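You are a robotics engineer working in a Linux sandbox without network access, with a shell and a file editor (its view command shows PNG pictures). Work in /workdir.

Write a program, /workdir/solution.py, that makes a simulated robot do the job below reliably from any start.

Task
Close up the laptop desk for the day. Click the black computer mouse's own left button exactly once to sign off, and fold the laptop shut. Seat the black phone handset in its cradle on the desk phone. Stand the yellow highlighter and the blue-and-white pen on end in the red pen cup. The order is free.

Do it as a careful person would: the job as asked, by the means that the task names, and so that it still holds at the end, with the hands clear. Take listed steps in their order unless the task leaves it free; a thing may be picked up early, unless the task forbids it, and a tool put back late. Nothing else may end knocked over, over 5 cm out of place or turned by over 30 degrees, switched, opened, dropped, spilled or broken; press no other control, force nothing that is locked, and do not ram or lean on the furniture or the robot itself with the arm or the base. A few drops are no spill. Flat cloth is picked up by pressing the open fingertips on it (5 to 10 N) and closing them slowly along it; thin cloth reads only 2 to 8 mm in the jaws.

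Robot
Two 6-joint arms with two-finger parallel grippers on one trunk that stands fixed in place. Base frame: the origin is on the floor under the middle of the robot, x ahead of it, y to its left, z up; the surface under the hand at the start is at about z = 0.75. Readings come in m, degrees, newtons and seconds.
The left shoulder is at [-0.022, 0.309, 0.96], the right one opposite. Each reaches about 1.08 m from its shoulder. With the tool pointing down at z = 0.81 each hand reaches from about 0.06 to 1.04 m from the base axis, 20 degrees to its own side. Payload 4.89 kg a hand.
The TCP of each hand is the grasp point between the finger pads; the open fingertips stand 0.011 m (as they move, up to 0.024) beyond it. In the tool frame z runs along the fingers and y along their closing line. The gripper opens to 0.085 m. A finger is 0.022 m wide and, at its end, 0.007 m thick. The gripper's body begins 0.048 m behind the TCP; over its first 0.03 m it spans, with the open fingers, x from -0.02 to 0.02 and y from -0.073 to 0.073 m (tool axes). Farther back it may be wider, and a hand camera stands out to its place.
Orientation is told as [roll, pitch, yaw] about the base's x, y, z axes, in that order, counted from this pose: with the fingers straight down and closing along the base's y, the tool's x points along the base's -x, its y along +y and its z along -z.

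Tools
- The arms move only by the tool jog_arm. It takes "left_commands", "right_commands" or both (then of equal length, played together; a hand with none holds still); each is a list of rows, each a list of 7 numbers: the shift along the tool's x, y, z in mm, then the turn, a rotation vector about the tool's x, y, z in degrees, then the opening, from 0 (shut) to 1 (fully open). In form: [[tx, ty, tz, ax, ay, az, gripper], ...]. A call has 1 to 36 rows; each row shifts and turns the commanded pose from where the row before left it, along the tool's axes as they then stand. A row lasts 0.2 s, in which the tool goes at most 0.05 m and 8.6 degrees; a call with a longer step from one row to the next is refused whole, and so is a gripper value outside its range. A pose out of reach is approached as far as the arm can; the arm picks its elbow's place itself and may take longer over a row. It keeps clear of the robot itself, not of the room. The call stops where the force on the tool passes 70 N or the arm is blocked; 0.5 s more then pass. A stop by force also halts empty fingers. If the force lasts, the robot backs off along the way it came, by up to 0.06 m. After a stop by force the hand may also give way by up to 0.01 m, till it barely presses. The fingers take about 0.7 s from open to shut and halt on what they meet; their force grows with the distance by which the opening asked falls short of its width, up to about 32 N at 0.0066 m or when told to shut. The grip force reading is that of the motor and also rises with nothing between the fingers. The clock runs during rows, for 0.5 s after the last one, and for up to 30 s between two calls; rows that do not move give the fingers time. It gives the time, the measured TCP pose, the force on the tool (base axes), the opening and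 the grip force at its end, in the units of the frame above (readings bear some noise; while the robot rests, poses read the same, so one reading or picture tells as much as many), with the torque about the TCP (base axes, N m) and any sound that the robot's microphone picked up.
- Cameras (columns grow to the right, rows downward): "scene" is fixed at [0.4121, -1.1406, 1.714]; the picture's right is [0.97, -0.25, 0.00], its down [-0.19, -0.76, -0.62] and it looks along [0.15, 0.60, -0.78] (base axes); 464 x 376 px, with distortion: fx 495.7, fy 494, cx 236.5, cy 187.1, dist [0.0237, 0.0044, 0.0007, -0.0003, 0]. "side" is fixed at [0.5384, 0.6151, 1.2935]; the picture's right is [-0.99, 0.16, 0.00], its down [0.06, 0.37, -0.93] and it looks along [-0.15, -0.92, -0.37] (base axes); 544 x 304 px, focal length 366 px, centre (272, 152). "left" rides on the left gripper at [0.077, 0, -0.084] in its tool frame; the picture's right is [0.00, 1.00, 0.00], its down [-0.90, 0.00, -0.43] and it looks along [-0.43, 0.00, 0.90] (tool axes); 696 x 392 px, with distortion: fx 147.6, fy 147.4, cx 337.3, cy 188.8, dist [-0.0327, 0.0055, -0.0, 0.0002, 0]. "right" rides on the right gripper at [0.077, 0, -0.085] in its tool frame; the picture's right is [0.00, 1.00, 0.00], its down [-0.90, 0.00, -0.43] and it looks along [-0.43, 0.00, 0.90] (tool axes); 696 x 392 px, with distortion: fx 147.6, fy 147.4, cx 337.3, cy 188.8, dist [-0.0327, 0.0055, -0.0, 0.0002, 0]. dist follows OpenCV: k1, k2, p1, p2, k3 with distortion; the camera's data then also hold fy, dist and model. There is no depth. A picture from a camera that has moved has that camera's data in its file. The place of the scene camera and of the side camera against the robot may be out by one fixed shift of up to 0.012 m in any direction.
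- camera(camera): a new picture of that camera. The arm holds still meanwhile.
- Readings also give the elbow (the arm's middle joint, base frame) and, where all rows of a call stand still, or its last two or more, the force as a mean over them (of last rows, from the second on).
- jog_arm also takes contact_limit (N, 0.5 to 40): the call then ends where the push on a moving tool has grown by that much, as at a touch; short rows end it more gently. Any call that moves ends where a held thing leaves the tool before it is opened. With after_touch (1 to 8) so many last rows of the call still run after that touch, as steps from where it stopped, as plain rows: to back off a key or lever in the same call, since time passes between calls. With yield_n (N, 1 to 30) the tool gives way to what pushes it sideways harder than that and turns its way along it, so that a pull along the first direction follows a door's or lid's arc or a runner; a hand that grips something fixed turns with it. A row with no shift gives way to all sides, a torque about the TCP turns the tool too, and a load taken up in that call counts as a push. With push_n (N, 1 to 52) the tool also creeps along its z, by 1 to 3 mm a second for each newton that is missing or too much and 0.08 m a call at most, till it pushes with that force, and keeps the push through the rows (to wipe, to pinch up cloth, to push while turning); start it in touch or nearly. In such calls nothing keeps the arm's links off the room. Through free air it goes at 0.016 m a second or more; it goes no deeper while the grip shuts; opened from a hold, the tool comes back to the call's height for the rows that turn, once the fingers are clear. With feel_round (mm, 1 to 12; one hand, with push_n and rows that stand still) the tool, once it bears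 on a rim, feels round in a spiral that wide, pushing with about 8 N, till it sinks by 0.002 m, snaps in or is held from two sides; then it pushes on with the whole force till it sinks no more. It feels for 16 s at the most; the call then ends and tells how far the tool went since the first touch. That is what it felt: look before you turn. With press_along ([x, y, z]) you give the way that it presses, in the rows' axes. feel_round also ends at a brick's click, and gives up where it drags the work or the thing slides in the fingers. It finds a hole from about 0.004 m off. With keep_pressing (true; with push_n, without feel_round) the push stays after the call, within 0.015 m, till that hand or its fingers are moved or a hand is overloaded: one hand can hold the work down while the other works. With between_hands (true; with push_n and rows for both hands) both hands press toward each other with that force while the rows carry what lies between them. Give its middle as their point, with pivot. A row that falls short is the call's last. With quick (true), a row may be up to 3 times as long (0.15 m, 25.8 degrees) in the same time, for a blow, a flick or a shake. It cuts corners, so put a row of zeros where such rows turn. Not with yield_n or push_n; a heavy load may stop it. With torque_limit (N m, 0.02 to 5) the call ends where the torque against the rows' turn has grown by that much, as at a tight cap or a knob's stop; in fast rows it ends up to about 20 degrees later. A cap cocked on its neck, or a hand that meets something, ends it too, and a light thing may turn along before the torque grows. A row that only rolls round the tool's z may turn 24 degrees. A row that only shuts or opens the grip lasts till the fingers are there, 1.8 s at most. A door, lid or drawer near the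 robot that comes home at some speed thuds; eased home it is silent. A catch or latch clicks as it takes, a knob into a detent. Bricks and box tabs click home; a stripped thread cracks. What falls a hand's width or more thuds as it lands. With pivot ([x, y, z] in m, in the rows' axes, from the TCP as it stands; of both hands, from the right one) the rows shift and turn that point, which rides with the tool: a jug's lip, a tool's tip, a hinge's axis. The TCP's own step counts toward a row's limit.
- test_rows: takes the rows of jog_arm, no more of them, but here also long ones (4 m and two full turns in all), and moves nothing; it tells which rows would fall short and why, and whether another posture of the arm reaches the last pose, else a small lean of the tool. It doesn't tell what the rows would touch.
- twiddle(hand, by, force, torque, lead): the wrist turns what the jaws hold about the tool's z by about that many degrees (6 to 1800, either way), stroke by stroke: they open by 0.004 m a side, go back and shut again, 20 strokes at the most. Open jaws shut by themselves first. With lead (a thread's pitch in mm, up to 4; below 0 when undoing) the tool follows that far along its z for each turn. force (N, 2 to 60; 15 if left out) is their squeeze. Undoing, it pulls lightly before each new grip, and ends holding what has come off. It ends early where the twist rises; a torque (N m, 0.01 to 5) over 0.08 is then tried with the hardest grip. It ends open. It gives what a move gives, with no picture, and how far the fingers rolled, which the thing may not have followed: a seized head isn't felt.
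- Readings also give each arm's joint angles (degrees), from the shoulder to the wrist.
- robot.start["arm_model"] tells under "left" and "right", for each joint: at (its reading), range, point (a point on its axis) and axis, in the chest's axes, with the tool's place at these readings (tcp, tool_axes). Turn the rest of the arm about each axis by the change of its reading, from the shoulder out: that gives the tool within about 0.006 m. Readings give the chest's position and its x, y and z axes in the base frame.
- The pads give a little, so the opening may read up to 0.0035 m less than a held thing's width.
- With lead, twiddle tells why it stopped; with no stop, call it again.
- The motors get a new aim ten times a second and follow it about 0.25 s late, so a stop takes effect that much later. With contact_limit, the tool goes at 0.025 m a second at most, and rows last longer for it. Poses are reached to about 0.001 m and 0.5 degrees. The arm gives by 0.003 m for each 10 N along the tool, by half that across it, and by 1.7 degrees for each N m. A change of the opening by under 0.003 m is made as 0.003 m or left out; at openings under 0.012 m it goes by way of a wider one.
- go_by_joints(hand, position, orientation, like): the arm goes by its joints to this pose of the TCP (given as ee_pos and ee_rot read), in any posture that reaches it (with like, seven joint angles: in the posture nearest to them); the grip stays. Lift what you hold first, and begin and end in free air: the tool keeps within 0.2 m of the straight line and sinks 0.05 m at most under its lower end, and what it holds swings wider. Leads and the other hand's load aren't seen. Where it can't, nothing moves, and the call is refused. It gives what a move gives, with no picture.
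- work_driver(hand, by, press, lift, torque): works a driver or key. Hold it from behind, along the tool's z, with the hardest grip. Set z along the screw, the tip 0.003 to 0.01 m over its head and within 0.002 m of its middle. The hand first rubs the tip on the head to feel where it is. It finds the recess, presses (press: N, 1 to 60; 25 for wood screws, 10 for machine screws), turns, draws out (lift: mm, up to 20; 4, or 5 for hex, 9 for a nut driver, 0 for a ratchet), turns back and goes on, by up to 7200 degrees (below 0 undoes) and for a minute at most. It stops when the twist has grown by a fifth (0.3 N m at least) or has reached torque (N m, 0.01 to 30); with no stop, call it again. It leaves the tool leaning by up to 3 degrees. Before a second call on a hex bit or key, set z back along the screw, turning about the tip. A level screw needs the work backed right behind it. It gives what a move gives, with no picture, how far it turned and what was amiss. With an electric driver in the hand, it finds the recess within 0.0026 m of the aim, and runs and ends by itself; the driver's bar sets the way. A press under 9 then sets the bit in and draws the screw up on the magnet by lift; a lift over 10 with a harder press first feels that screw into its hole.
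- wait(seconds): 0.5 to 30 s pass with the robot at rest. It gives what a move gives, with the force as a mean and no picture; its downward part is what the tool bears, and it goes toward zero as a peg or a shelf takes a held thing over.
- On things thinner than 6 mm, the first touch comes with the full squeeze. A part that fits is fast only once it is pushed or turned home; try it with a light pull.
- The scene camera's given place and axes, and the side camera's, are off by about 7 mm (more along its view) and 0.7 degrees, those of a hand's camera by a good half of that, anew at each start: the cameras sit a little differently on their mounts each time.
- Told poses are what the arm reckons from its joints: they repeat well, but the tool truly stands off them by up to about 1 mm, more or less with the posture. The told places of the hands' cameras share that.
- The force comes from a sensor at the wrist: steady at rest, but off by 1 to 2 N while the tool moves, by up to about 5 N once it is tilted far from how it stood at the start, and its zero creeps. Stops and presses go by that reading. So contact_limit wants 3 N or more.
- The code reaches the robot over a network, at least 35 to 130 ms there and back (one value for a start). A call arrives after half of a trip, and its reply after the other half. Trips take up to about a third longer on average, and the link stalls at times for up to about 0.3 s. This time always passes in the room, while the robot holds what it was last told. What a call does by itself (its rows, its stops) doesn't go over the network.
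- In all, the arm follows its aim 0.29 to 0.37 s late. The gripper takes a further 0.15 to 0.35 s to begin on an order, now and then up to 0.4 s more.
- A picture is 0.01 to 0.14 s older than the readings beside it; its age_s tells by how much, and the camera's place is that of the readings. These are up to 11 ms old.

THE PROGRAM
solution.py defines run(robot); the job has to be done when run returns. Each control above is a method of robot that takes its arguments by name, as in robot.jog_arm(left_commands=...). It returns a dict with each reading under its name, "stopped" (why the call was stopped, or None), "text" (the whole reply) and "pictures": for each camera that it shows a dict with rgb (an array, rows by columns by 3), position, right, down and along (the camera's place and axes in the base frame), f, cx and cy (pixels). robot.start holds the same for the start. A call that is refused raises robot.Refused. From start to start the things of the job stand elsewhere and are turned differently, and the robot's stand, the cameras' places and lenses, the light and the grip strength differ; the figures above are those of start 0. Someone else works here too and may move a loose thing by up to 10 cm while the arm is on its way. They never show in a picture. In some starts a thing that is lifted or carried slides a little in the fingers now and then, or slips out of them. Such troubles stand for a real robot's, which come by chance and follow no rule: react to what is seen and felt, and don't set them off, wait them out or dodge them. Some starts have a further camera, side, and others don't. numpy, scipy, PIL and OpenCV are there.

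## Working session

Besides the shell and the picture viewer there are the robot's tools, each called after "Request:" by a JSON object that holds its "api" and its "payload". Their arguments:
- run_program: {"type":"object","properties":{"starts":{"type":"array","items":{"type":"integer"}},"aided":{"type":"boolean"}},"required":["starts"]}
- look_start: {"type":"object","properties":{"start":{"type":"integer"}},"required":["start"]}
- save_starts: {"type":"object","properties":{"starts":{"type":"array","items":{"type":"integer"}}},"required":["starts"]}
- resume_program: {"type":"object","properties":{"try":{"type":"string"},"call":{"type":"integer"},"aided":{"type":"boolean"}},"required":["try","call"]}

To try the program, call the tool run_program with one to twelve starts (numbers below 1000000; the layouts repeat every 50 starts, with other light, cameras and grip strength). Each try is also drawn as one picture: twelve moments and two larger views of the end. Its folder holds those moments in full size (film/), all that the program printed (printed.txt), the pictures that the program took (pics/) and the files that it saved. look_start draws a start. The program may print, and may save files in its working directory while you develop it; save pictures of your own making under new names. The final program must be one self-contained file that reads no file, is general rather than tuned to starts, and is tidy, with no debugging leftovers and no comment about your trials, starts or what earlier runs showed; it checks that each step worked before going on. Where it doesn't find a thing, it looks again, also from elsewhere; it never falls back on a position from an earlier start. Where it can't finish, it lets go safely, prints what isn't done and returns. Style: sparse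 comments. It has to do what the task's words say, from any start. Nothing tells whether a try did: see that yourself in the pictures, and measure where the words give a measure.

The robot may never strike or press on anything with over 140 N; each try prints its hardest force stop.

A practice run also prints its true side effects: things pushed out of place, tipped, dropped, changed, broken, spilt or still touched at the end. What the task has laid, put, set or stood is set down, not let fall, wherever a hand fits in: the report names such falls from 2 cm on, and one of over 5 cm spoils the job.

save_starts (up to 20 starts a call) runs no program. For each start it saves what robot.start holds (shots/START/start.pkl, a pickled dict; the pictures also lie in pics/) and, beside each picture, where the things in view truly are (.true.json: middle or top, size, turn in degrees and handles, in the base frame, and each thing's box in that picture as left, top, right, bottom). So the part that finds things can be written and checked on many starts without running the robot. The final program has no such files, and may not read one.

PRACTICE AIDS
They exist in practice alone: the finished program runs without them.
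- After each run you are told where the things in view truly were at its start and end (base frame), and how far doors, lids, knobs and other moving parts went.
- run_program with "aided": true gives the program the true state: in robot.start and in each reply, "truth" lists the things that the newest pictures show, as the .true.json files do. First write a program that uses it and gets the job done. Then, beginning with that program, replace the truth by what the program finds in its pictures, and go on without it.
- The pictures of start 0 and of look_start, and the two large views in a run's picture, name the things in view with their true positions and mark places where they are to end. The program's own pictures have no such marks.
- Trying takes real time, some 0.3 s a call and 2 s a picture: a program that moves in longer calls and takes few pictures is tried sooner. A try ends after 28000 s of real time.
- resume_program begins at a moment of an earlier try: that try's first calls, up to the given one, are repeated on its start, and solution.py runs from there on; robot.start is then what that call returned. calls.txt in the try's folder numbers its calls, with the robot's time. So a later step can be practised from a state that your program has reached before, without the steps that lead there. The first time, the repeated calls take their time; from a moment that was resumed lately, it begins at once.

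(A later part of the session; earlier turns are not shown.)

```bash
cd /workdir; ls runs; cat runs/011_start4/log.txt | head -200
```

```text
003_start0
004_start0
005_start0
006_start0
007_start0
008_start0
008_start1
008_start2
009_start11
009_start12
009_start13
009_start3
009_start4
009_start5
009_start6
009_start7
009_start8
009_start9
010_start0
010_start4
010_start6
010_start8
011_start16
011_start36
011_start4
   30  see phone pic 7 7 views look 0 margin 0.26/-0.35 [-0.5 -2.5  0.4]
   30  see laptop pic 7 7 views look 0 margin 0.23/-0.03 [-0.5 -0.5 -0.1]
   30  lid 75 75.0
   30  see mat pic 7 7 views look 0 margin 0.26/-0.07 [ 0.2 -2.1  0.8]
   30  see mouse pic 7 7 views look 0 margin 0.39/-9.00 [-1.3 -2.  -3.5]
   30  see cup pic 7 7 views look 0 margin 0.49/-0.79 [ 1.  -1.6 -0.1]
   30  see handset pic 7 7 views look 1 margin -0.19/-0.20 [365.5 201.1 -52.8]
   30  see highlighter pic 7 7 views look 0 margin 0.39/-0.23 [-2.1 -0.   0.6]
   30  see pen pic 7 7 views look 0 margin 0.21/-0.15 [ 0.1  0.6 -0.9]
   52  see phone pic 9 2 views look 0 margin 0.29/-0.23 [ 0.7 -0.9  0.1]
   84  see handset pic 16 7 views look 0 margin 0.36/-0.10 [ 0.6 -0.2 -2.8]
  105  see handset pic 20 4 views look 0 margin 0.20/-0.15 [ 0.5 -0.4 -2. ]
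  114    feel 5 free [0.5265, -0.448, 0.8864] [-0.9, 0.3, 0.2] 0.0699 
  118      carry [0.5266, -0.4483, 0.9464] in hand [ 0.9  0.1 63.4] tilt 0
  118  picked handset width 0.0467 end 1 axis tilt 0 [ 0.5 -0.1 -0.2]
  121      carry [0.8299, -0.7723, 0.9632] in hand [ 1.3  0.3 63.3] tilt 4 | uvz [-30.6   8.7  63. ] yaw 0.0 q 33.2
  124    feel 4 touch [0.8269, -0.7754, 0.935] [0.2, 0.6, -0.7] 0.0461 in hand [ 1.4  0.2 64.1] tilt 4 | uvz [-30.2   4.5  34. ] yaw 0.0 q 38.0
  126      carry [0.8277, -0.7753, 0.9417] in hand [ 1.9 -0.2 63.9] tilt 4 | uvz [-30.2   4.5  41. ] yaw 0.0 q 36.8
  127      carry [0.8455, -0.798, 0.9417] in hand [ 1.3  0.2 63.9] tilt 4 | uvz [-1.   3.5 41. ] yaw -1.0 q 22.2
  128      carry [0.8467, -0.7987, 0.9423] in hand [ 1.4  0.4 64.4] tilt 4 | uvz [ 1.   4.3 41. ] yaw -1.0 q 23.5
  134    feel 4 free [0.8466, -0.7983, 0.9045] [-0.2, 0.2, -1.3] 0.0461 in hand [ 1.1  0.6 63.6] tilt 4 | uvz [0.3 5.  4. ] yaw 0.0 q 28.7
  135    feel 4 free [0.8468, -0.7984, 0.9022] [-0.7, -0.1, -0.3] 0.0461 in hand [ 1.4  0.4 64.3] tilt 4 | uvz [0.3 5.  1. ] yaw 0.0 q 28.9
  136      carry [0.8468, -0.7984, 0.9022] in hand [ 1.4  0.4 64.3] tilt 4 | uvz [0.3 5.  1. ] yaw 0.0 q 28.9
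  138   moved phone handset [0.843, -0.8, 0.838] -> [0.839, -0.804, 0.837] -140.0 -140.0 0 tcp [0.8465, -0.7984, 0.9014]
  143  in_cradle True pic 22 {'centre': [0.838, -0.805, 0.837], 'tilt': 0}
  162  see mouse pic 25 3 views look 0 margin 0.36/0.24 [ 0.4 -0.4 -0.8]
  172    feel 4 free [0.4195, -0.5123, 0.8159] [-0.2, 0.4, 0.8] 0.0 
  178    feel 4 free [0.4187, -0.5126, 0.836] [-0.5, 0.1, -0.3] 0.0 
  178   HEARD click
  188  see laptop pic 28 2 views look 0 margin 0.22/-0.25 [-1.7 -1.1  0. ]
  188  lid 75 75.0
  194    feel 8 free [0.8802, -0.5112, 1.0015] [-2.8, 2.7, 1.3] 0.0 
  203    feel 40 free [0.7158, -0.5111, 0.91] [3.0, 5.1, 9.8] 0.0 
  208    feel 40 free [0.6815, -0.5108, 0.8085] [-3.8, 2.6, 11.9] 0.0 
  211    feel 7 touch [0.6811, -0.511, 0.8024] [-2.8, 2.5, 4.1] 0.0 
  220  see laptop pic 31 2 views look 1 margin 0.41/-0.08 [-1.8 -1.3  0. ]
  220  lid 0 -0.0
  227  see cup pic 32 1 views look 0 margin 0.47/-0.77 [ 0.1 -2.   0.1]
  228  in_cup highlighter False area 0 pic 33 90
  233   moved pen cup [0.343, -0.221, 0.803] -> [0.402, -0.242, 0.803] -95.0 -95.0 0 tcp [0.3969, -0.3193, 0.8908]
  234  see highlighter pic 34 1 views look 0 margin 0.49/-0.28 [-0.7 -0.5  0.3]
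  239   moved pen cup [0.402, -0.242, 0.803] -> [0.387, -0.233, 0.787] -95.0 2.0 84 tcp [0.4014, -0.3206, 0.8328]
  240   moved pen cup [0.387, -0.233, 0.787] -> [0.392, -0.231, 0.787] 2.0 -8.0 84 tcp [0.4014, -0.3206, 0.8328]
  244   moved pen cup [0.392, -0.231, 0.787] -> [0.387, -0.226, 0.787] -8.0 -8.0 84 tcp [0.4011, -0.3208, 0.7779]
  244    feel 5 free [0.4011, -0.3208, 0.7779] [0.3, -1.9, -2.0] 0.0484 
  246    feel 3 touch [0.4014, -0.321, 0.7701] [1.5, -1.5, -1.6] 0.0484 
  251  picked highlighter width 0.0241 end 1 axis tilt 30 [-0.7  0.3  0.1]
  256  see cup pic 36 1 views look 0 margin -0.44/-0.50 [-6.  10.4 -0.2]
  256 >>> Setback: the cup has moved
  263    feel 4 free [0.4012, -0.3212, 0.792] [0.5, -1.7, -2.2] 0.0241 in hand [ 6.4  0.  40.6] tilt 92
  268    feel 3 touch [0.4005, -0.3207, 0.7745] [1.0, -2.2, -2.9] 0.0241 in hand [ 6.6 -0.5 40.6] tilt 92
  280  see cup pic 37 1 views look 0 margin -0.47/-0.77 [-21.2 -10.2   0.4]
  307  see cup pic 43 6 views look 0 margin -0.54/-0.75 [  4.4 -27.   -0.5]
  307 >>> Setback: the cup is not in sight
  314  see cup pic 44 1 views look 0 margin -0.48/-0.75 [-21.1 -10.1   0.4]
  344  see cup pic 51 7 views look 0 margin -0.58/-0.79 [  6.2 -27.9   0.2]
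  344 >>> Setback: the cup is not in sight
  352  see cup pic 52 1 views look 0 margin -0.46/-0.75 [-20.7 -10.6  -0.4]
  382  see cup pic 59 7 views look 0 margin -0.60/-0.73 [  8.3 -28.1   0.4]
  382 >>> Setback: the cup is not in sight
  390  see cup pic 60 1 views look 0 margin -0.47/-0.77 [-20.5  -9.5   0.3]
  416  see cup pic 66 6 views look 0 margin -0.53/-0.74 [  5.5 -27.9  -0.2]
  416 >>> Setback: the cup is not in sight
  422  see cup pic 67 1 views look 0 margin -0.46/-0.77 [-22.2  -7.9   0.1]
  453  see cup pic 74 7 views look 0 margin -0.58/-0.79 [  6.4 -27.9  -0.3]
  453 >>> Setback: the cup is not in sight
  461  see cup pic 75 1 views look 0 margin -0.48/-0.76 [-21.7 -10.6  -0.2]
  492  see cup pic 82 7 views look 0 margin -0.67/-0.74 [-2.5 -0.8  0.5]
  492 >>> Setback: the cup is not in sight
  500  see cup pic 83 1 views look 0 margin -0.47/-0.75 [-21.  -10.1  -0.3]
  526  see cup pic 89 6 views look 0 margin -0.53/-0.74 [  5.6 -28.   -0. ]
  526 >>> Setback: the cup is not in sight
  534  see cup pic 90 1 views look 0 margin -0.46/-0.75 [-21.3 -10.5  -0.2]
  564  see cup pic 97 7 views look 0 margin -0.59/-0.79 [  6.3 -27.2  -0.5]
  564 >>> Setback: the cup is not in sight
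  571  see cup pic 98 1 views look 0 margin -0.50/-0.78 [ 1.6 -3.4  0.3]
  601  see cup pic 105 7 views look 0 margin -0.59/-0.72 [  8.2 -28.3   0.2]
  601 >>> Setback: the cup is not in sight
  606  see cup pic 106 1 views look 0 margin -0.47/-0.77 [-22.6  -8.2   0.1]
  633  see cup pic 112 6 views look 0 margin -0.53/-0.75 [  5.5 -28.4   0.4]
  633 >>> Setback: the cup is not in sight
  641  see cup pic 113 1 views look 0 margin -0.47/-0.76 [-21.3 -10.    0.5]
  672  see cup pic 120 7 views look 0 margin -0.58/-0.79 [  6.4 -27.9  -0.1]
  672 >>> Setback: the cup is not in sight
  672 >>> Not done: stand the highlighter in the cup, stand the pen in the cup
```

```bash
cd /workdir; cat src/job.py
```

```text
# ---------------------------------------------------------------- grasps

HOVER, JAW_PLAY = 0.06 * UP, 0.024

# The tool's pose in the stick's frame, the width between the jaws, and the end that points up later (1 is the head).
Grasp = namedtuple("Grasp", "tool width end")


def lying(T):
    return abs(T[2, 2]) < 0.7


def side_grasps(stick, T, ends, tilts, depths):
    """Takes a lying stick near one end, with a corner of the pads down at the desk."""
    for end, tilt, depth in product(ends, tilts, depths):
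        along = -end * T[:3, 2]
        width, height = (2 * abs(axis @ T[:3, :3]) @ stick.half for axis in (np.cross(UP, along), UP))
        R = pointing(bearing(along), tilt, 180)
        corner = T[:3, 3] - along * (stick.half[2] - depth) + (0.001 - height / 2) * UP
        yield Grasp(np.linalg.inv(T) @ pose(R, corner - R @ (-0.011, 0, fingertip(width))), width, end)


def top_grasp(heading, tilt, roll=0):
    """Takes the standing handset near its head."""
    R = pointing(heading, tilt, roll)
    width = 2 * abs(R[:, 1]) @ HANDSET.half
    return Grasp(pose(R, (HANDSET.half[2] - 0.018) * UP - R @ (0, 0, fingertip(width) - 0.017)), width, 1)


def on_end(stick, grasp, foot, heading, lean=0, toward=0):
    """The tool pose that stands a held stick on foot, with the fingers pointing along the heading."""
    up = grasp.end * grasp.tool[2, :3]
    ahead = UP - up[2] * up
    ahead /= norm(ahead)
    R = turn(level(toward + 90), lean) @ turn(UP, heading) @ np.array([ahead, np.cross(up, ahead), up])
    return pose(R, foot - R @ apply(np.linalg.inv(grasp.tool), -grasp.end * stick.half[2] * UP))


def leaning(foot, side, back):
    R = turn(X, -side) @ turn(Y, -back)
    return pose(R, foot + HANDSET.half[2] * R[:, 2])


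def best_first(options):
    return sorted(options, key=lambda option: -option[0])


# ---------------------------------------------------------------- the job

ATTEMPTS = 6
PARKED = pose(pointing(0), (0.42, 0.48, 1.2))
BUTTON = np.array([0.043, 0.019, 0.034])  # where the shut fingertips meet the mouse, in its frame
BESIDE_POCKET, OVER_RIM, OVER_CUP, CUP_LEAN = -0.03, 0.008, 0.125, 14
PECKS = ((0, 0), (0.004, 0), (-0.004, 0), (0, 0.004), (0, -0.004), (0.008, 0), (-0.008, 0),
         (0.004, 0.004), (-0.004, 0.004), (-0.004, -0.004), (0.004, -0.004))


class Job:
    def __init__(self, robot):
        self.robot, self.arm = robot, Arm(robot)
        self.desk = Desk(robot, self.arm)
        self.held = self.taken_from = self.handset_stood = None
        self.cup_holds, self.tried = [], set()

    # ------------------------------------------------------------ carrying

    def approach_room(self, stick, T, grasp):
        goal = T @ grasp.tool
        return self.arm.path_clearance(line(goal, shifted(goal, HOVER)), opening=grasp.width + JAW_PLAY,
                                       ignore=(stick.name, "desk"))

    def can_carry(self, stick, T, grasp, goal):
        lifted = shifted(T @ grasp.tool, HOVER)
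        return (self.arm.route(lifted, opening=grasp.width + JAW_PLAY) is not None and self.arm.route(
            goal, lifted, opening=grasp.width, load=stick.load(grasp.tool), ignore=(stick.name,)) is not None)

    def pick(self, stick, T, grasp):
        """Takes the stick at T and lifts it; gives the grasp as it came out."""
        arm, goal = self.arm, T @ grasp.tool
        arm.opening = grasp.width + JAW_PLAY
        arm.travel(shifted(goal, HOVER))
        self.desk.confirm(stick)
        ready = shifted(goal, 0.006 * lying(T) * UP)
        if not arm.move(ready, 0.005, contact_limit=5):
            raise Setback("the fingers met something beside the " + stick.name)
        arm.settle(ready)
        if lying(T):
            arm.lower(0.012, 3)
            arm.ease(0.0007 - goal[2, 2] * (fingertip(grasp.width) - fingertip(arm.opening)))
        self.held, self.taken_from, arm.load_width = stick, arm.pose, grasp.width
        arm.grip(0)
        if not 2 * stick.half[0] - 0.004 < arm.width < grasp.width + 0.01:
            raise Setback("the fingers missed the " + stick.name)
        grasp = Grasp(np.linalg.inv(T) @ arm.pose, arm.width, grasp.end)
        arm.load, arm.load_width = stick.load(grasp.tool), arm.width
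        del arm.obstacles[stick.name]
        arm.move(shifted(arm.pose, HOVER))
        return grasp

    def let_go(self, gap, away):
        arm = self.arm
        self.held, arm.load = None, NO_LOAD
        arm.grip(arm.load_width + gap)
        arm.move(shifted(arm.pose, away), 0.01)

    def set_down(self, place):
        arm = self.arm
        arm.travel(shifted(place, HOVER))
        if arm.move(shifted(place, 0.02 * UP), 0.005, contact_limit=4):
            arm.lower(0.03, 3)
        arm.ease()
        self.let_go(0.016, HOVER)

    def recover(self):
        """Leaves the hand empty and clear of the desk."""
        arm = self.arm
        try:
            if len(arm.load):
                arm.rise(min(0.05, max(TOUR_HEIGHT - arm.pose[2, 3], 0)))
                self.set_down(self.taken_from)
        except Setback:
            if len(arm.load):
                arm.load = NO_LOAD
                arm.lower(arm.pose[2, 3] - DESK, 3, 0.005)
        if self.held:
            self.let_go(0.012, HOVER)
        elif arm.pose[2, 3] < TOUR_HEIGHT - 0.1:
            arm.move(shifted(arm.pose, HOVER))

    # ------------------------------------------------------------ handset

    def cradle_way(self, grasp):
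        """A score and the tool's poses beside, over and in the pocket. A lean keeps the wrist off the copier."""
        ways = list(product((0, 2, 4, 6), (0, 2), (0, 0.005, 0.01), (0, 2, 4)))
        stops = []
        for side, back, drop, more in ways:
            foot = POCKET_FLOOR + drop + 0.0003 * side
            offset = np.tan(np.radians((back, -side, 0))) * (POCKET_RIM - foot) / 2
            stops.append([leaning((BESIDE_POCKET, 0, POCKET_RIM + 0.0003 * side), side, 0),
                          leaning((0, 0, POCKET_RIM + OVER_RIM), side, back + more), leaning(offset + foot * UP, side, back)])
        stops = self.desk[PHONE] @ np.array(stops) @ grasp.tool
        rooms = self.arm.clearance(stops.reshape(-1, 4, 4), 0.062, NO_LOAD, ("handset",)).reshape(-1, 3).min(1)
        scores = np.where(rooms > 0.004, np.minimum(rooms, 0.022) - np.array(ways) @ (0.001, 0.001, 0.6, 0.0005), -1)
        return scores.max(), stops[scores.argmax()]

    def cradle_grasp(self, T):
        """A pose of the standing handset and a grasp that leads from there to the cradle, or None."""
        options = []
        for tilt in range(0, 29, 4):
            grasp = top_grasp(0, tilt)
            score, (beside, _, seat) = self.cradle_way(grasp)
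            for H in (T, T @ pose(turn(UP, 180))):
                room = self.approach_room(HANDSET, H, grasp)
                if room > 0.008 and score > -1:
                    score_here = score + 0.5 * min(room, 0.025) - 0.00002 * self.arm.swing(H @ grasp.tool, [seat])[0]
                    options.append((score_here, H, grasp, beside))
        for _, H, grasp, beside in best_first(options):
            if self.can_carry(HANDSET, H, grasp, beside @ pose(p=-0.035 * UP)):
                return H, grasp

    def free_spot(self):
        """The point of the desk before the arm that has most room round it, and room for the hand above it."""
        points = Grid((0.4, -0.75), (0.65, -0.3), 0.01).at(DESK + 0.005).reshape(-1, 3)
        shapes = [s for name, group in self.arm.obstacles.items() if name not in ("desk", "handset") for s in group]
        rooms = [np.minimum(shape.distance(points), shape.distance(points + 0.22 * UP) - 0.12) for shape in shapes]
        return points[np.min(rooms, 0).argmax()] - 0.005 * UP

    def restand_handset(self, T):
        """Stands a fallen or cornered handset on a free spot."""
        arm, spot = self.arm, self.free_spot()
        if lying(T):
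            end = 1 if self.handset_stood is None or T[:3, 2] @ (T - self.handset_stood)[:3, 3] > 0 else -1
            grasps = side_grasps(HANDSET, T, [end], (45, 35, 25, 15), (0.055, 0.04))
        else:
            grasps = (top_grasp(*way) for way in product(range(0, 360, 90), (10, 25, 40, 55), (0, 180)))
        options = []
        for rank, grasp in enumerate(grasps):
            room = self.approach_room(HANDSET, T, grasp)
            if room > 0.005:
                places = [on_end(HANDSET, grasp, spot, heading) for heading in range(0, 360, 30)]
                rooms = np.minimum(arm.clearance(places, grasp.width + JAW_PLAY, ignore=("handset",)), 0.03)
                scores = min(room, 0.02) + rooms - 0.00005 * arm.swing(T @ grasp.tool, places) - 0.001 * rank * lying(T)
                options += [(score, grasp, place) for score, place, far in zip(scores, places, rooms) if far > 0.008]
        for _, grasp, place in best_first(options)[:12]:
            if self.can_carry(HANDSET, T, grasp, shifted(place, HOVER)):
                taken = self.pick(HANDSET, T, grasp)
                self.set_down(place @ np.linalg.inv(grasp.tool) @ taken.tool)
                return self.desk.expect(HANDSET, placed(*spot, 0))
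        raise Setback("there is no room to take the handset")

    def lower_into_cradle(self, grasp):
        arm, phone = self.arm, self.desk[PHONE]
        score, (beside, entry, seat) = self.cradle_way(grasp)
        if score == -1 or abs(grasp.width - 2 * HANDSET.half[1]) > 0.004:
            raise Setback("the handset sits badly in the fingers")
        arm.travel(beside @ pose(p=-0.035 * UP))
        # A touch on the cradle's top tells how far the handset has slid in the fingers.
        if arm.move(beside, 0.003, contact_limit=4) and not arm.lower(0.01, 4):
            raise Setback("the cradle was not felt")
        slide = max(arm.pose[2, 3] - beside[2, 3], 0)
        for u, v in PECKS:
            offset = phone[:3, :3] @ (u, v, slide)
            arm.rise(entry[2, 3] + slide - arm.pose[2, 3])
            arm.settle(shifted(entry, offset))
            if arm.move(shifted(seat, offset), 0.0015, contact_limit=4):
                arm.lower(0.003, 4)
            if arm.pose[2, 3] < entry[2, 3] + slide - OVER_RIM - 0.014:
                arm.ease()
                self.let_go(0.016, 0.045 * UP - 0.02 * phone[:3, 0])
                arm.obstacles["handset"] = HANDSET.solids(phone @ leaning(POCKET_FLOOR * UP, 0, 0))
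                return
        raise Setback("the handset does not go into the pocket")

    def seat_handset(self):
        desk = self.desk
        if HANDSET in self.tried and desk.in_cradle():
            return
        desk.find(PHONE)
        for _ in range(3):
            T = desk.find(HANDSET)
            plan = None
            if not lying(T):
                self.handset_stood, plan = T, self.cradle_grasp(T)
            if plan:
                break
            self.restand_handset(T)
        else:
            raise Setback("no grasp leads to the cradle")
        grasp = self.pick(HANDSET, *plan)
        self.tried.add(HANDSET)
        self.lower_into_cradle(grasp)
        if not desk.in_cradle():
            raise Setback("the handset does not stand in its cradle")

    # ------------------------------------------------------------ mouse

    def click_mouse(self):
        arm, desk = self.arm, self.desk
        if MAT not in desk.seen:
            desk.find(MAT)
        mouse = desk.find(MOUSE)
        arm.opening = 0
        presses = [mouse @ pose(pointing(heading), BUTTON + fingertip(0) * UP) for heading in (0, 180)]
        if not any(arm.reach(shifted(press := T, 0.03 * UP)) for T in presses):
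            raise Setback("there is no room over the mouse")
        desk.confirm(MOUSE)
        clicks, limit = arm.clicks, 6 if MOUSE in self.tried else 4
        self.tried.add(MOUSE)
        if arm.move(shifted(press, 0.008 * UP), 0.005, contact_limit=4) and arm.clicks == clicks:
            arm.settle(shifted(press, 0.008 * UP))
            arm.jog([[0, 0, 1.5, 0, 0, 0]] * 12 + [[0, 0, -10, 0, 0, 0]] * 3, contact_limit=limit, after_touch=3)
        arm.move(shifted(press, 0.05 * UP))
        if arm.clicks == clicks:
            raise Setback("the mouse did not click")

    # ------------------------------------------------------------ laptop

    def lid_stroke(self, offset, tilt, roll):
        """The side of the shut fingers bears on the lid's edge, which holds the base down; then their tips take over."""
        laptop, start = self.desk[LAPTOP], self.desk.lid_angle + 10
        R, lap, path = pointing(bearing(laptop[:3, 0]), tilt, roll), 0.018, []
        underside = -0.011 * np.sign(R[2, 0])
        for angle in np.linspace(start, 0, int(start / 1.5) + 2):
            by_edge = angle > 90 - tilt
            spot = apply(lid_frame(laptop, angle), (lap * (not by_edge) - LID_LENGTH, offset, LID_BACK))
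            path.append(pose(R, spot - R @ (underside, 0, fingertip(0) - lap * by_edge)))

    def close_laptop(self):
        arm, desk = self.arm, self.desk
        desk.find(LAPTOP)
        arm.opening, options = 0, []
        for offset, tilt, roll in product(np.linspace(-0.12, 0.12, 9), (50, 40, 25), (0, 180)):
            path = self.lid_stroke(offset, tilt, roll)
            room = arm.path_clearance(path[::3], ignore=("lid", "laptop"))
            if room > 0.008:
                options.append((min(room, 0.03) - 0.08 * abs(offset) + 0.001 * tilt, path))
        for _, path in best_first(options)[:6]:
            if arm.reach(shifted(path[0], 0.025 * UP)):
                break
        else:
            raise Setback("there is no room to fold the lid")
        desk.confirm(LAPTOP)
        if not arm.move(path[0], 0.005, contact_limit=8):
            raise Setback("the fingers met something behind the lid")
        arm.follow(path, contact_limit=40)
        for _ in range(3):
            if arm.pose[2, 3] < path[-1][2, 3] + 0.02 and arm.force[2] < 45 and not arm.lower(0.008, 7):
                continue
            if arm.pose[2, 3] < path[-1][2, 3] + 0.002:
                break
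        gap = arm.pose[2, 3] - path[-1][2, 3]
        arm.move(shifted(arm.pose, 0.05 * UP - 0.04 * path[-1][:3, 2]))
        desk.find(LAPTOP)
        if gap > 0.004 or desk.lid_angle > 8:
            raise Setback("the lid is still open")

    # ------------------------------------------------------------ pens

    def cup_places(self, stick, grasp):
        """Scores, tool poses and heights over the floor at which the held stick can be let go in the cup."""
        arm, cup = self.arm, self.desk[CUP]
        floor = np.r_[cup[:2, 3], Cup.FLOOR + stick.half[0] * np.sin(np.radians(CUP_LEAN))]
        ways = list(product(range(0, 360, 15), ((0, 0.004), (0, 0.01), (60, 0.012), (-60, 0.012), (110, 0.012), (-110, 0.012))))
        places = [on_end(stick, grasp, floor + out * level(heading + side), heading, CUP_LEAN, heading + side)
                  for heading, (side, out) in ways]
        drops = np.array([0, 0.003, 0.006, 0.009, 0.012, 0.03, 0.06, OVER_CUP])
        poses = [shifted(T, drop * UP) for T in places for drop in drops]
        inside = [Cup(floor, hollow=True)] + [s for other, T in self.cup_holds for s in other.solids(cup @ T)]
        opening, ignore = grasp.width + 0.008, ("cup", "cup contents", stick.name)
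        tight = arm.clearance(poses, opening, stick.load(grasp.tool), ignore + ("desk",), inside).reshape(len(places), -1)
        wide = arm.clearance(poses, opening, NO_LOAD, ignore).reshape(len(places), -1).min(1)
        for T, rooms, far in zip(places, tight, wide):
            rooms = np.minimum.accumulate(rooms[::-1])[::-1]
            fits = np.nonzero(rooms[:5] > 0.002)[0]
            if len(fits) and far > 0.012:
                drop = drops[fits[0]]
                yield min(far, 0.03) - 1.5 * drop + 2 * min(rooms[fits[0]], 0.006), shifted(T, drop * UP), drop

    def cup_grasp(self, stick, T):
        tilts, depths = ((60, 50, 40, 30), [0.014]) if stick is HIGHLIGHTER else ((40, 30, 20, 10), [0.024])
        options = []
        for grasp in side_grasps(stick, T, (1, -1), tilts, depths):
            room = self.approach_room(stick, T, grasp)
            places = list(self.cup_places(stick, grasp)) if room > 0.006 else []
            swings = self.arm.swing(T @ grasp.tool, [place for _, place, _ in places])
            options += [(score + min(room, 0.025) + 0.008 * grasp.end - 0.0001 * swing, grasp, place, drop)
                        for (score, place, drop), swing in zip(places, swings)]
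        for _, grasp, place, drop in best_first(options)[:20]:
            if self.can_carry(stick, T, grasp, shifted(place, (OVER_CUP - drop) * UP)):
                return grasp, place, drop
        raise Setback("no grasp leads the %s to the cup" % stick.name)

    def lower_into_cup(self, stick, grasp, place, drop):
        arm, desk = self.arm, self.desk
        for _ in range(3):
            cup = desk[CUP]
            arm.travel(shifted(place, (OVER_CUP - drop) * UP))
            if apart(desk.glimpse(CUP), cup) < 0.006:
                break
            options = [(score - 0.0002 * arm.swing(place, [T])[0], T, d) for score, T, d in self.cup_places(stick, grasp)]
            if not options:
                raise Setback("there is no room over the cup")
            _, place, drop = best_first(options)[0]
        else:
            raise Setback("the cup does not stay put")
        arm.settle(shifted(place, (OVER_CUP - drop) * UP))
        if arm.move(shifted(place, 0.015 * UP), 0.005, contact_limit=3):
            arm.lower(0.015 if drop else 0.017, 3)
        if arm.pose[2, 3] > place[2, 3] + 0.018 - drop:
            arm.move(shifted(place, (OVER_CUP - drop) * UP))
            raise Setback("the %s met something in the cup" % stick.name)
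        self.let_go(0.008, 0.05 * UP - 0.02 * place[:3, 2])
        return np.linalg.inv(cup) @ place @ np.linalg.inv(grasp.tool)

    def stand_in_cup(self, stick):
        desk = self.desk
        if desk.in_cup(stick):
            return
        T = desk.find(stick)
        grasp, place, drop = self.cup_grasp(stick, T)
        taken = self.pick(stick, T, grasp)
        standing = self.lower_into_cup(stick, taken, place, drop)
        self.arm.obstacles["cup contents"] = stick.solids(desk[CUP] @ standing)
        if not desk.in_cup(stick):
            raise Setback("the %s does not stand in the cup" % stick.name)
        self.cup_holds.append((stick, standing))

    # ------------------------------------------------------------ all of it

    def attempt(self, step):
        for _ in range(ATTEMPTS):
            try:
                step()
                return True
            except (Setback, self.robot.Refused) as trouble:
                print("Setback:", trouble)
                self.recover()
        return False

    def start(self):
        self.arm.follow(line(self.arm.pose_of("left"), PARKED, 0.04), hand="left")
        self.desk.survey()

    def run(self):
        steps = {"seat the handset": self.seat_handset, "click the mouse": self.click_mouse,
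                 "shut the laptop": self.close_laptop, "stand the highlighter in the cup": lambda: self.stand_in_cup(HIGHLIGHTER),
                 "stand the pen in the cup": lambda: self.stand_in_cup(PEN)}
        ready = self.attempt(self.start)
        left = [name for name, step in steps.items() if not (ready and self.attempt(step))]
        print("Not done: " + ", ".join(left) if left else "All done.")


def run(robot):
    Job(robot).run()
```

```bash
cd /workdir; cat src/core.py
```

```text
"""Closes up the laptop desk with the right arm: mouse click, laptop lid, handset, highlighter and pen."""
from collections import Counter, namedtuple
from itertools import combinations, islice, product

import cv2
import numpy as np
from scipy.ndimage import maximum_filter
from scipy.optimize import least_squares
from scipy.spatial.transform import Rotation

X, Y, UP = np.eye(3)
DESK = 0.75
norm = np.linalg.norm


class Setback(Exception):
    """A step did not work and may be tried again."""


# ---------------------------------------------------------------- poses

def turn(axis, degrees):
    return Rotation.from_rotvec(np.radians(degrees) * np.asarray(axis, float)).as_matrix()


def level(degrees):
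    return turn(UP, degrees)[:, 0]


def bearing(v):
    return np.degrees(np.arctan2(v[1], v[0]))


def pose(R=np.eye(3), p=(0, 0, 0)):
    T = np.eye(4)
    T[:3, :3], T[:3, 3] = R, p
    return T


def placed(x, y, z, yaw):
    return pose(turn(UP, yaw), (x, y, z))


def shifted(T, v):
    T = T.copy()
    T[..., :3, 3] += v
    return T


def apply(T, points):
    return np.asarray(points) @ T[:3, :3].T + T[:3, 3]


def pointing(heading, tilt=0, roll=0):
    """Tool axes with the fingers tilted from straight down toward the heading."""
    return turn(UP, heading) @ turn(Y, 180 - tilt) @ turn(UP, roll)


def line(A, B, step=0.02, swing=4.0):
    spin = Rotation.from_matrix(A[:3, :3].T @ B[:3, :3]).as_rotvec()
    n = int(np.ceil(max(norm(B[:3, 3] - A[:3, 3]) / step, np.degrees(norm(spin)) / swing, 1)))
    s = np.linspace(0, 1, n + 1)[:, None]
    path = shifted(np.repeat(A[None], n + 1, 0), s * (B[:3, 3] - A[:3, 3]))
    path[:, :3, :3] = A[:3, :3] @ Rotation.from_rotvec(s * spin).as_matrix()
    return path


def sweep(A, B, bulge, long_way):
    """From A to B, turning about the vertical by the short or the long way, and bowed out by bulge."""
    q = Rotation.from_matrix(B[:3, :3] @ A[:3, :3].T).as_quat(canonical=True)
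    yaw = 2 * np.arctan2(q[2], q[3])
    lean = Rotation.from_matrix(turn(UP, -np.degrees(yaw)) @ B[:3, :3] @ A[:3, :3].T).as_rotvec()
    yaw -= long_way * np.copysign(2 * np.pi, yaw)
    way = B[:3, 3] - A[:3, 3]
    n = int(np.ceil(max((norm(way) + np.pi * norm(bulge)) / 0.02, np.degrees(np.hypot(yaw, norm(lean))) / 4, 1)))
    s = np.linspace(0, 1, n + 1)[:, None]
    path = shifted(np.repeat(A[None], n + 1, 0), s * way + np.sin(np.pi * s) * bulge)
    path[:, :3, :3] = (Rotation.from_rotvec(s * yaw * UP) * Rotation.from_rotvec(s * lean)).as_matrix() @ A[:3, :3]
    return path


# ---------------------------------------------------------------- shapes

class Box:
    def __init__(self, frame, low, high):
        low, high = np.array(low, float), np.array(high, float)
        self.inverse = np.linalg.inv(frame @ pose(p=(low + high) / 2))
        self.half = (high - low) / 2

    def distance(self, points):
        d = abs(apply(self.inverse, points)) - self.half
        return norm(np.maximum(d, 0), axis=-1) + np.minimum(d.max(-1), 0)


class Cup:
    FLOOR, RIM, FOOT_RADIUS, RIM_RADIUS = DESK + 0.007, DESK + 0.105, 0.030, 0.0417

    def __init__(self, xy, hollow=False):
        self.xy, self.hollow = np.array(xy[:2]), hollow

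    @classmethod
    def radius(cls, z):
        return np.interp(z, (DESK, cls.RIM), (cls.FOOT_RADIUS, cls.RIM_RADIUS))

    def distance(self, points):
        out = norm(points[..., :2] - self.xy, axis=-1) - self.radius(points[..., 2])
        out = abs(out) if self.hollow else np.maximum(out, 0)
        return np.hypot(out, np.maximum(points[..., 2] - self.RIM, 0)) - 0.0015


def balls(T, half, radius):
    """Spheres that fill a box."""
    ticks = [np.linspace(radius - h, h - radius, int(np.ceil(max(h - radius, 0) / radius)) + 1) for h in half]
    centres = apply(T, list(product(*ticks)))
    return np.c_[centres, np.full(len(centres), radius)]


# ---------------------------------------------------------------- the arm

FULL_WIDTH, NO_LOAD = 0.085, np.zeros((0, 4))
UPPER_ARM, FOREARM, ARM_OFFSET, WRIST, HAND = 0.425, 0.392, 0.134, 0.1, 0.242
GIVE = 0.00025  # metres per newton
JOINT_LOW = np.array([-150, -80, 8, -55, 15, -172])
JOINT_HIGH = np.array([150, 100, 160, 262, 165, 172])


def fingertip(width):
    """How far the fingertips stand beyond the TCP."""
    return np.sqrt(0.0575 ** 2 - (width / 2 - 0.0055) ** 2) - 0.033


def hand_balls(width):
    a, e = width / 2, fingertip(width)
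    knuckle = 0.8 * (1 - width / FULL_WIDTH) - 0.12
    crank = np.array([0.0306 + 0.0317 * np.cos(knuckle), -0.0835 + 0.0317 * np.sin(knuckle)])
    outer, inner = np.array([a + 0.0257, e - 0.051]), np.array([a + 0.0077, e - 0.0445])
    side = [(x, a + 0.0035, e - d, 0.0037) for x in (-0.0078, 0.0078) for d in (0.003, 0.012, 0.021, 0.030)]
    side += [(x, *(inner + s * (outer - inner)), 0.007) for x in (-0.007, 0.007) for s in (0, 0.5, 1)]
    side += [(x, *(outer + s * (crank - outer)), 0.009) for x in (-0.006, 0.006) for s in (0.35, 0.7, 1)]
    side += [(x, *(inner + s * ((0.013, -0.078) - inner)), 0.007) for x in (-0.013, 0.013) for s in (0, 0.35, 0.7)]
    side += [(0, 0.018, -0.085, 0.027), (-0.04, 0.007, -0.092, 0.016), (-0.04, 0.007, -0.11, 0.016)]
    middle = [(0, 0, z, 0.041) for z in (-0.115, -0.14, -0.165)] + [(0, 0, z, 0.046) for z in (-0.195, -0.225, -0.255)]
    middle += [(0.083, 0, -0.099, 0.026), (0.055, 0, -0.11, 0.014)]
    return np.vstack([side, np.array(side) * (1, -1, 1, 1), middle])


def solve_joints(T, base):
    """Joint angles and link spheres of the elbow-up posture for a batch of tool poses."""
    z = T[:, :3, 2]
    w = T[:, :3, 3] - HAND * z - base
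    pan = np.arctan2(w[:, 1], w[:, 0]) - np.arcsin(ARM_OFFSET / np.maximum(norm(w[:, :2], axis=1), ARM_OFFSET))
    ahead = np.stack([np.cos(pan), np.sin(pan), 0 * pan], 1)
    left = np.cross(UP, ahead)
    pitch = np.arctan2(-(z * ahead).sum(1), -z[:, 2])
    link = np.cos(pitch)[:, None] * ahead - np.sin(pitch)[:, None] * UP
    end = w - WRIST * link - ARM_OFFSET * left
    bend = np.arccos(np.clip(((end ** 2).sum(1) - UPPER_ARM ** 2 - FOREARM ** 2) / (2 * UPPER_ARM * FOREARM), -1, 1))
    lift = np.arctan2((end * ahead).sum(1), end[:, 2]) - np.arctan2(FOREARM * np.sin(bend),
                                                                    UPPER_ARM + FOREARM * np.cos(bend))
    roll = np.arctan2((T[:, :3, 1] * link).sum(1), -(T[:, :3, 0] * link).sum(1))
    yaw = np.arccos(np.clip((z * left).sum(1), -1, 1))
    q = np.degrees(np.stack([pan, lift, bend, lift + bend - pitch, yaw, roll], 1))
    q[:, 3] = (q[:, 3] + 76) % 360 - 76
    elbow = UPPER_ARM * (np.sin(lift)[:, None] * ahead + np.cos(lift)[:, None] * UP)
    parts = [(elbow * s + 0.138 * left, 0.06) for s in np.linspace(0, 1, 8)]
    parts += [(elbow + s * left, 0.065) for s in (0.07, 0)]
    parts += [(elbow + (end - elbow) * s + 0.007 * left, 0.05 - 0.01 * s) for s in np.linspace(0.12, 0.88, 7)]
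    parts += [(end + s * left, 0.041) for s in (-0.02, 0.01, 0.045)]
    parts += [(w - s * link + t * left, 0.044) for s, t in ((0.1, -0.05), (0.1, -0.015), (0.1, 0.02), (0.05, 0), (-0.015, 0))]
    return q, np.stack([c for c, _ in parts], 1) + base, np.array([r for _, r in parts])


class Arm:
    """The right arm, with the obstacles that it has to keep clear of."""

    def __init__(self, robot):
        self.robot, self.reply = robot, robot.start
        self.base = np.add(robot.start["chest position"], robot.start["arm_model"]["right"]["point"][0])
        self.opening, self.clicks = FULL_WIDTH, 0
        self.load, self.load_width = NO_LOAD, 0
        self.obstacles = {
            "stand": [Box(pose(), (-0.3, -0.65, 0), (0.2, 0.65, 0.8)), Box(pose(), (-0.2, -0.06, 0), (0.04, 0.06, 2))],
            "desk": [Box(pose(), (-1, -2, 0), (2, 2, DESK))]}

    @property
    def pose(self):
        return self.pose_of("right")

    @property
    def force(self):
        return np.array(self.reply["right_ft_force"])

    @property
    def width(self):
        return self.reply["right_width"]

    def pose_of(self, hand):
        R = Rotation.from_euler("xyz", self.reply[hand + "_ee_rot"], degrees=True).as_matrix()
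        return pose(R @ pointing(0), self.reply[hand + "_ee_pos"])

    def clearance(self, T, opening=None, load=None, ignore=(), extra=()):
        """Free room at each tool pose; being 5 degrees from a joint's limit counts as 1 cm."""
        T = np.asarray(T)
        hand = np.vstack([hand_balls(self.opening if opening is None else opening),
                          self.load if load is None else load])
        q, links, link_radii = solve_joints(T, self.base)
        room = 0.002 * np.minimum(q - JOINT_LOW, JOINT_HIGH - q).min(1)
        ok = room > 0
        centres = np.concatenate([hand[:, :3] @ T[ok, :3, :3].transpose(0, 2, 1) + T[ok, None, :3, 3], links[ok]], 1)
        radii = np.r_[hand[:, 3], link_radii]
        shapes = [s for name, group in self.obstacles.items() if name not in ignore for s in group] + list(extra)
        for shape in shapes:
            room[ok] = np.minimum(room[ok], (shape.distance(centres) - radii).min(1))
        low = np.nonzero(hand[:, 2] > -0.17)[0]
        own = np.concatenate([links[ok, :19], np.broadcast_to(self.base - 0.08 * UP, (ok.sum(), 1, 3))], 1)
        gaps = norm(centres[:, low, None] - own[:, None], axis=3) - hand[low, 3, None] - np.r_[link_radii[:19], 0.09]
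        room[ok] = np.minimum(room[ok], gaps.min((1, 2), initial=1) - 0.005)
        return room

    def path_clearance(self, path, **options):
        if len(path) > 1 and abs(np.diff(solve_joints(path, self.base)[0], axis=0)).max() > 25:
            return -1
        return self.clearance(path, **options).min()

    def swing(self, start, goals):
        """The largest joint move from the start to each goal."""
        q = solve_joints(np.array([start, *goals]), self.base)[0]
        return abs(q[1:] - q[0]).max(1)

    def route(self, goal, start=None, **options):
        """The lowest clear path to the goal, or None."""
        start = self.pose if start is None else start
        ends = self.clearance([start, goal], **options)
        if ends[1] < 0.002:
            return None
        best, best_room = None, min(0.006, ends.min() - 0.001)
        low = min(start[2, 3], goal[2, 3])
        ways = [(rise, bulge) for rise in (0, 0.04, 0.08, 0.13, 0.19, 0.26)
                for bulge in [0 * X] + [r * level(a) for r in (0.06, 0.13) for a in range(0, 360, 60)]]
        for rise, bulge in sorted(ways, key=lambda way: way[0] + 0.6 * norm(way[1])):
            A, B = (shifted(T, max(low + rise - T[2, 3], 0) * UP) for T in (start, goal))
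            for long_way in (False, True):
                path = np.concatenate([line(start, A)[:-1], sweep(A, B, bulge, long_way), line(B, goal)[1:]])
                room = self.path_clearance(path, **options)
                if room >= min(0.018, ends.min() - 0.001):
                    return path
                if room > best_room:
                    best, best_room = path, room
        return best

    def jog(self, rows, hand="right", **options):
        """Plays rows of shifts and turns; false if a call was stopped."""
        grip = self.opening / FULL_WIDTH if hand == "right" else 1
        rows = [[float(v) for v in (*row, grip)] for row in rows]
        for i in range(0, len(rows), 36):
            self.reply = self.robot.jog_arm(**{hand + "_commands": rows[i:i + 36]}, **options)
            self.clicks += str(self.reply.get("heard")).count("click")
            if len(self.load) and (self.width < self.load_width - 0.004 or "left the tool" in str(self.reply["stopped"])):
                self.load = NO_LOAD
                raise Setback("it slipped out of the fingers")
            if self.reply["stopped"]:
                return False
        return True

    def follow(self, path, hand="right", **options):
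        steps = np.linalg.inv(path[:-1]) @ path[1:]
        spins = Rotation.from_matrix(steps[:, :3, :3]).as_rotvec(degrees=True)
        return self.jog(np.c_[1000 * steps[:, :3, 3], spins], hand, **options)

    def move(self, goal, step=0.02, **options):
        return self.follow(line(self.pose, goal, step), **options)

    def reach(self, goal, margin=0):
        """Goes to the goal by a clear path; false if there is none."""
        path = self.route(goal) if self.clearance([goal])[0] > margin else None
        if path is None:
            return False
        if not self.follow(path[np.r_[0:len(path) - 1:2, -1]]) or norm(self.pose[:3, 3] - goal[:3, 3]) > 0.01:
            raise Setback("the arm was held up on its way")
        return True

    def travel(self, goal):
        if not self.reach(goal):
            raise Setback("there is no clear way")

    def settle(self, goal):
        for _ in range(3):
            if norm(self.pose[:3, 3] - goal[:3, 3]) > 0.0008:
                self.move(goal)

    def lower(self, depth, limit, step=0.001):
        """Goes down till a touch; true if there was one."""
        return not self.move(shifted(self.pose, -depth * UP), step, contact_limit=limit)

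    def rise(self, height):
        self.move(shifted(self.pose, height * UP))

    def ease(self, gap=0):
        """Takes the push off what the tool bears on, and rises by gap."""
        self.rise(gap + GIVE * max(self.force[2], 0))

    def grip(self, opening):
        self.opening = min(opening, FULL_WIDTH)
        self.jog([[0] * 6])
```

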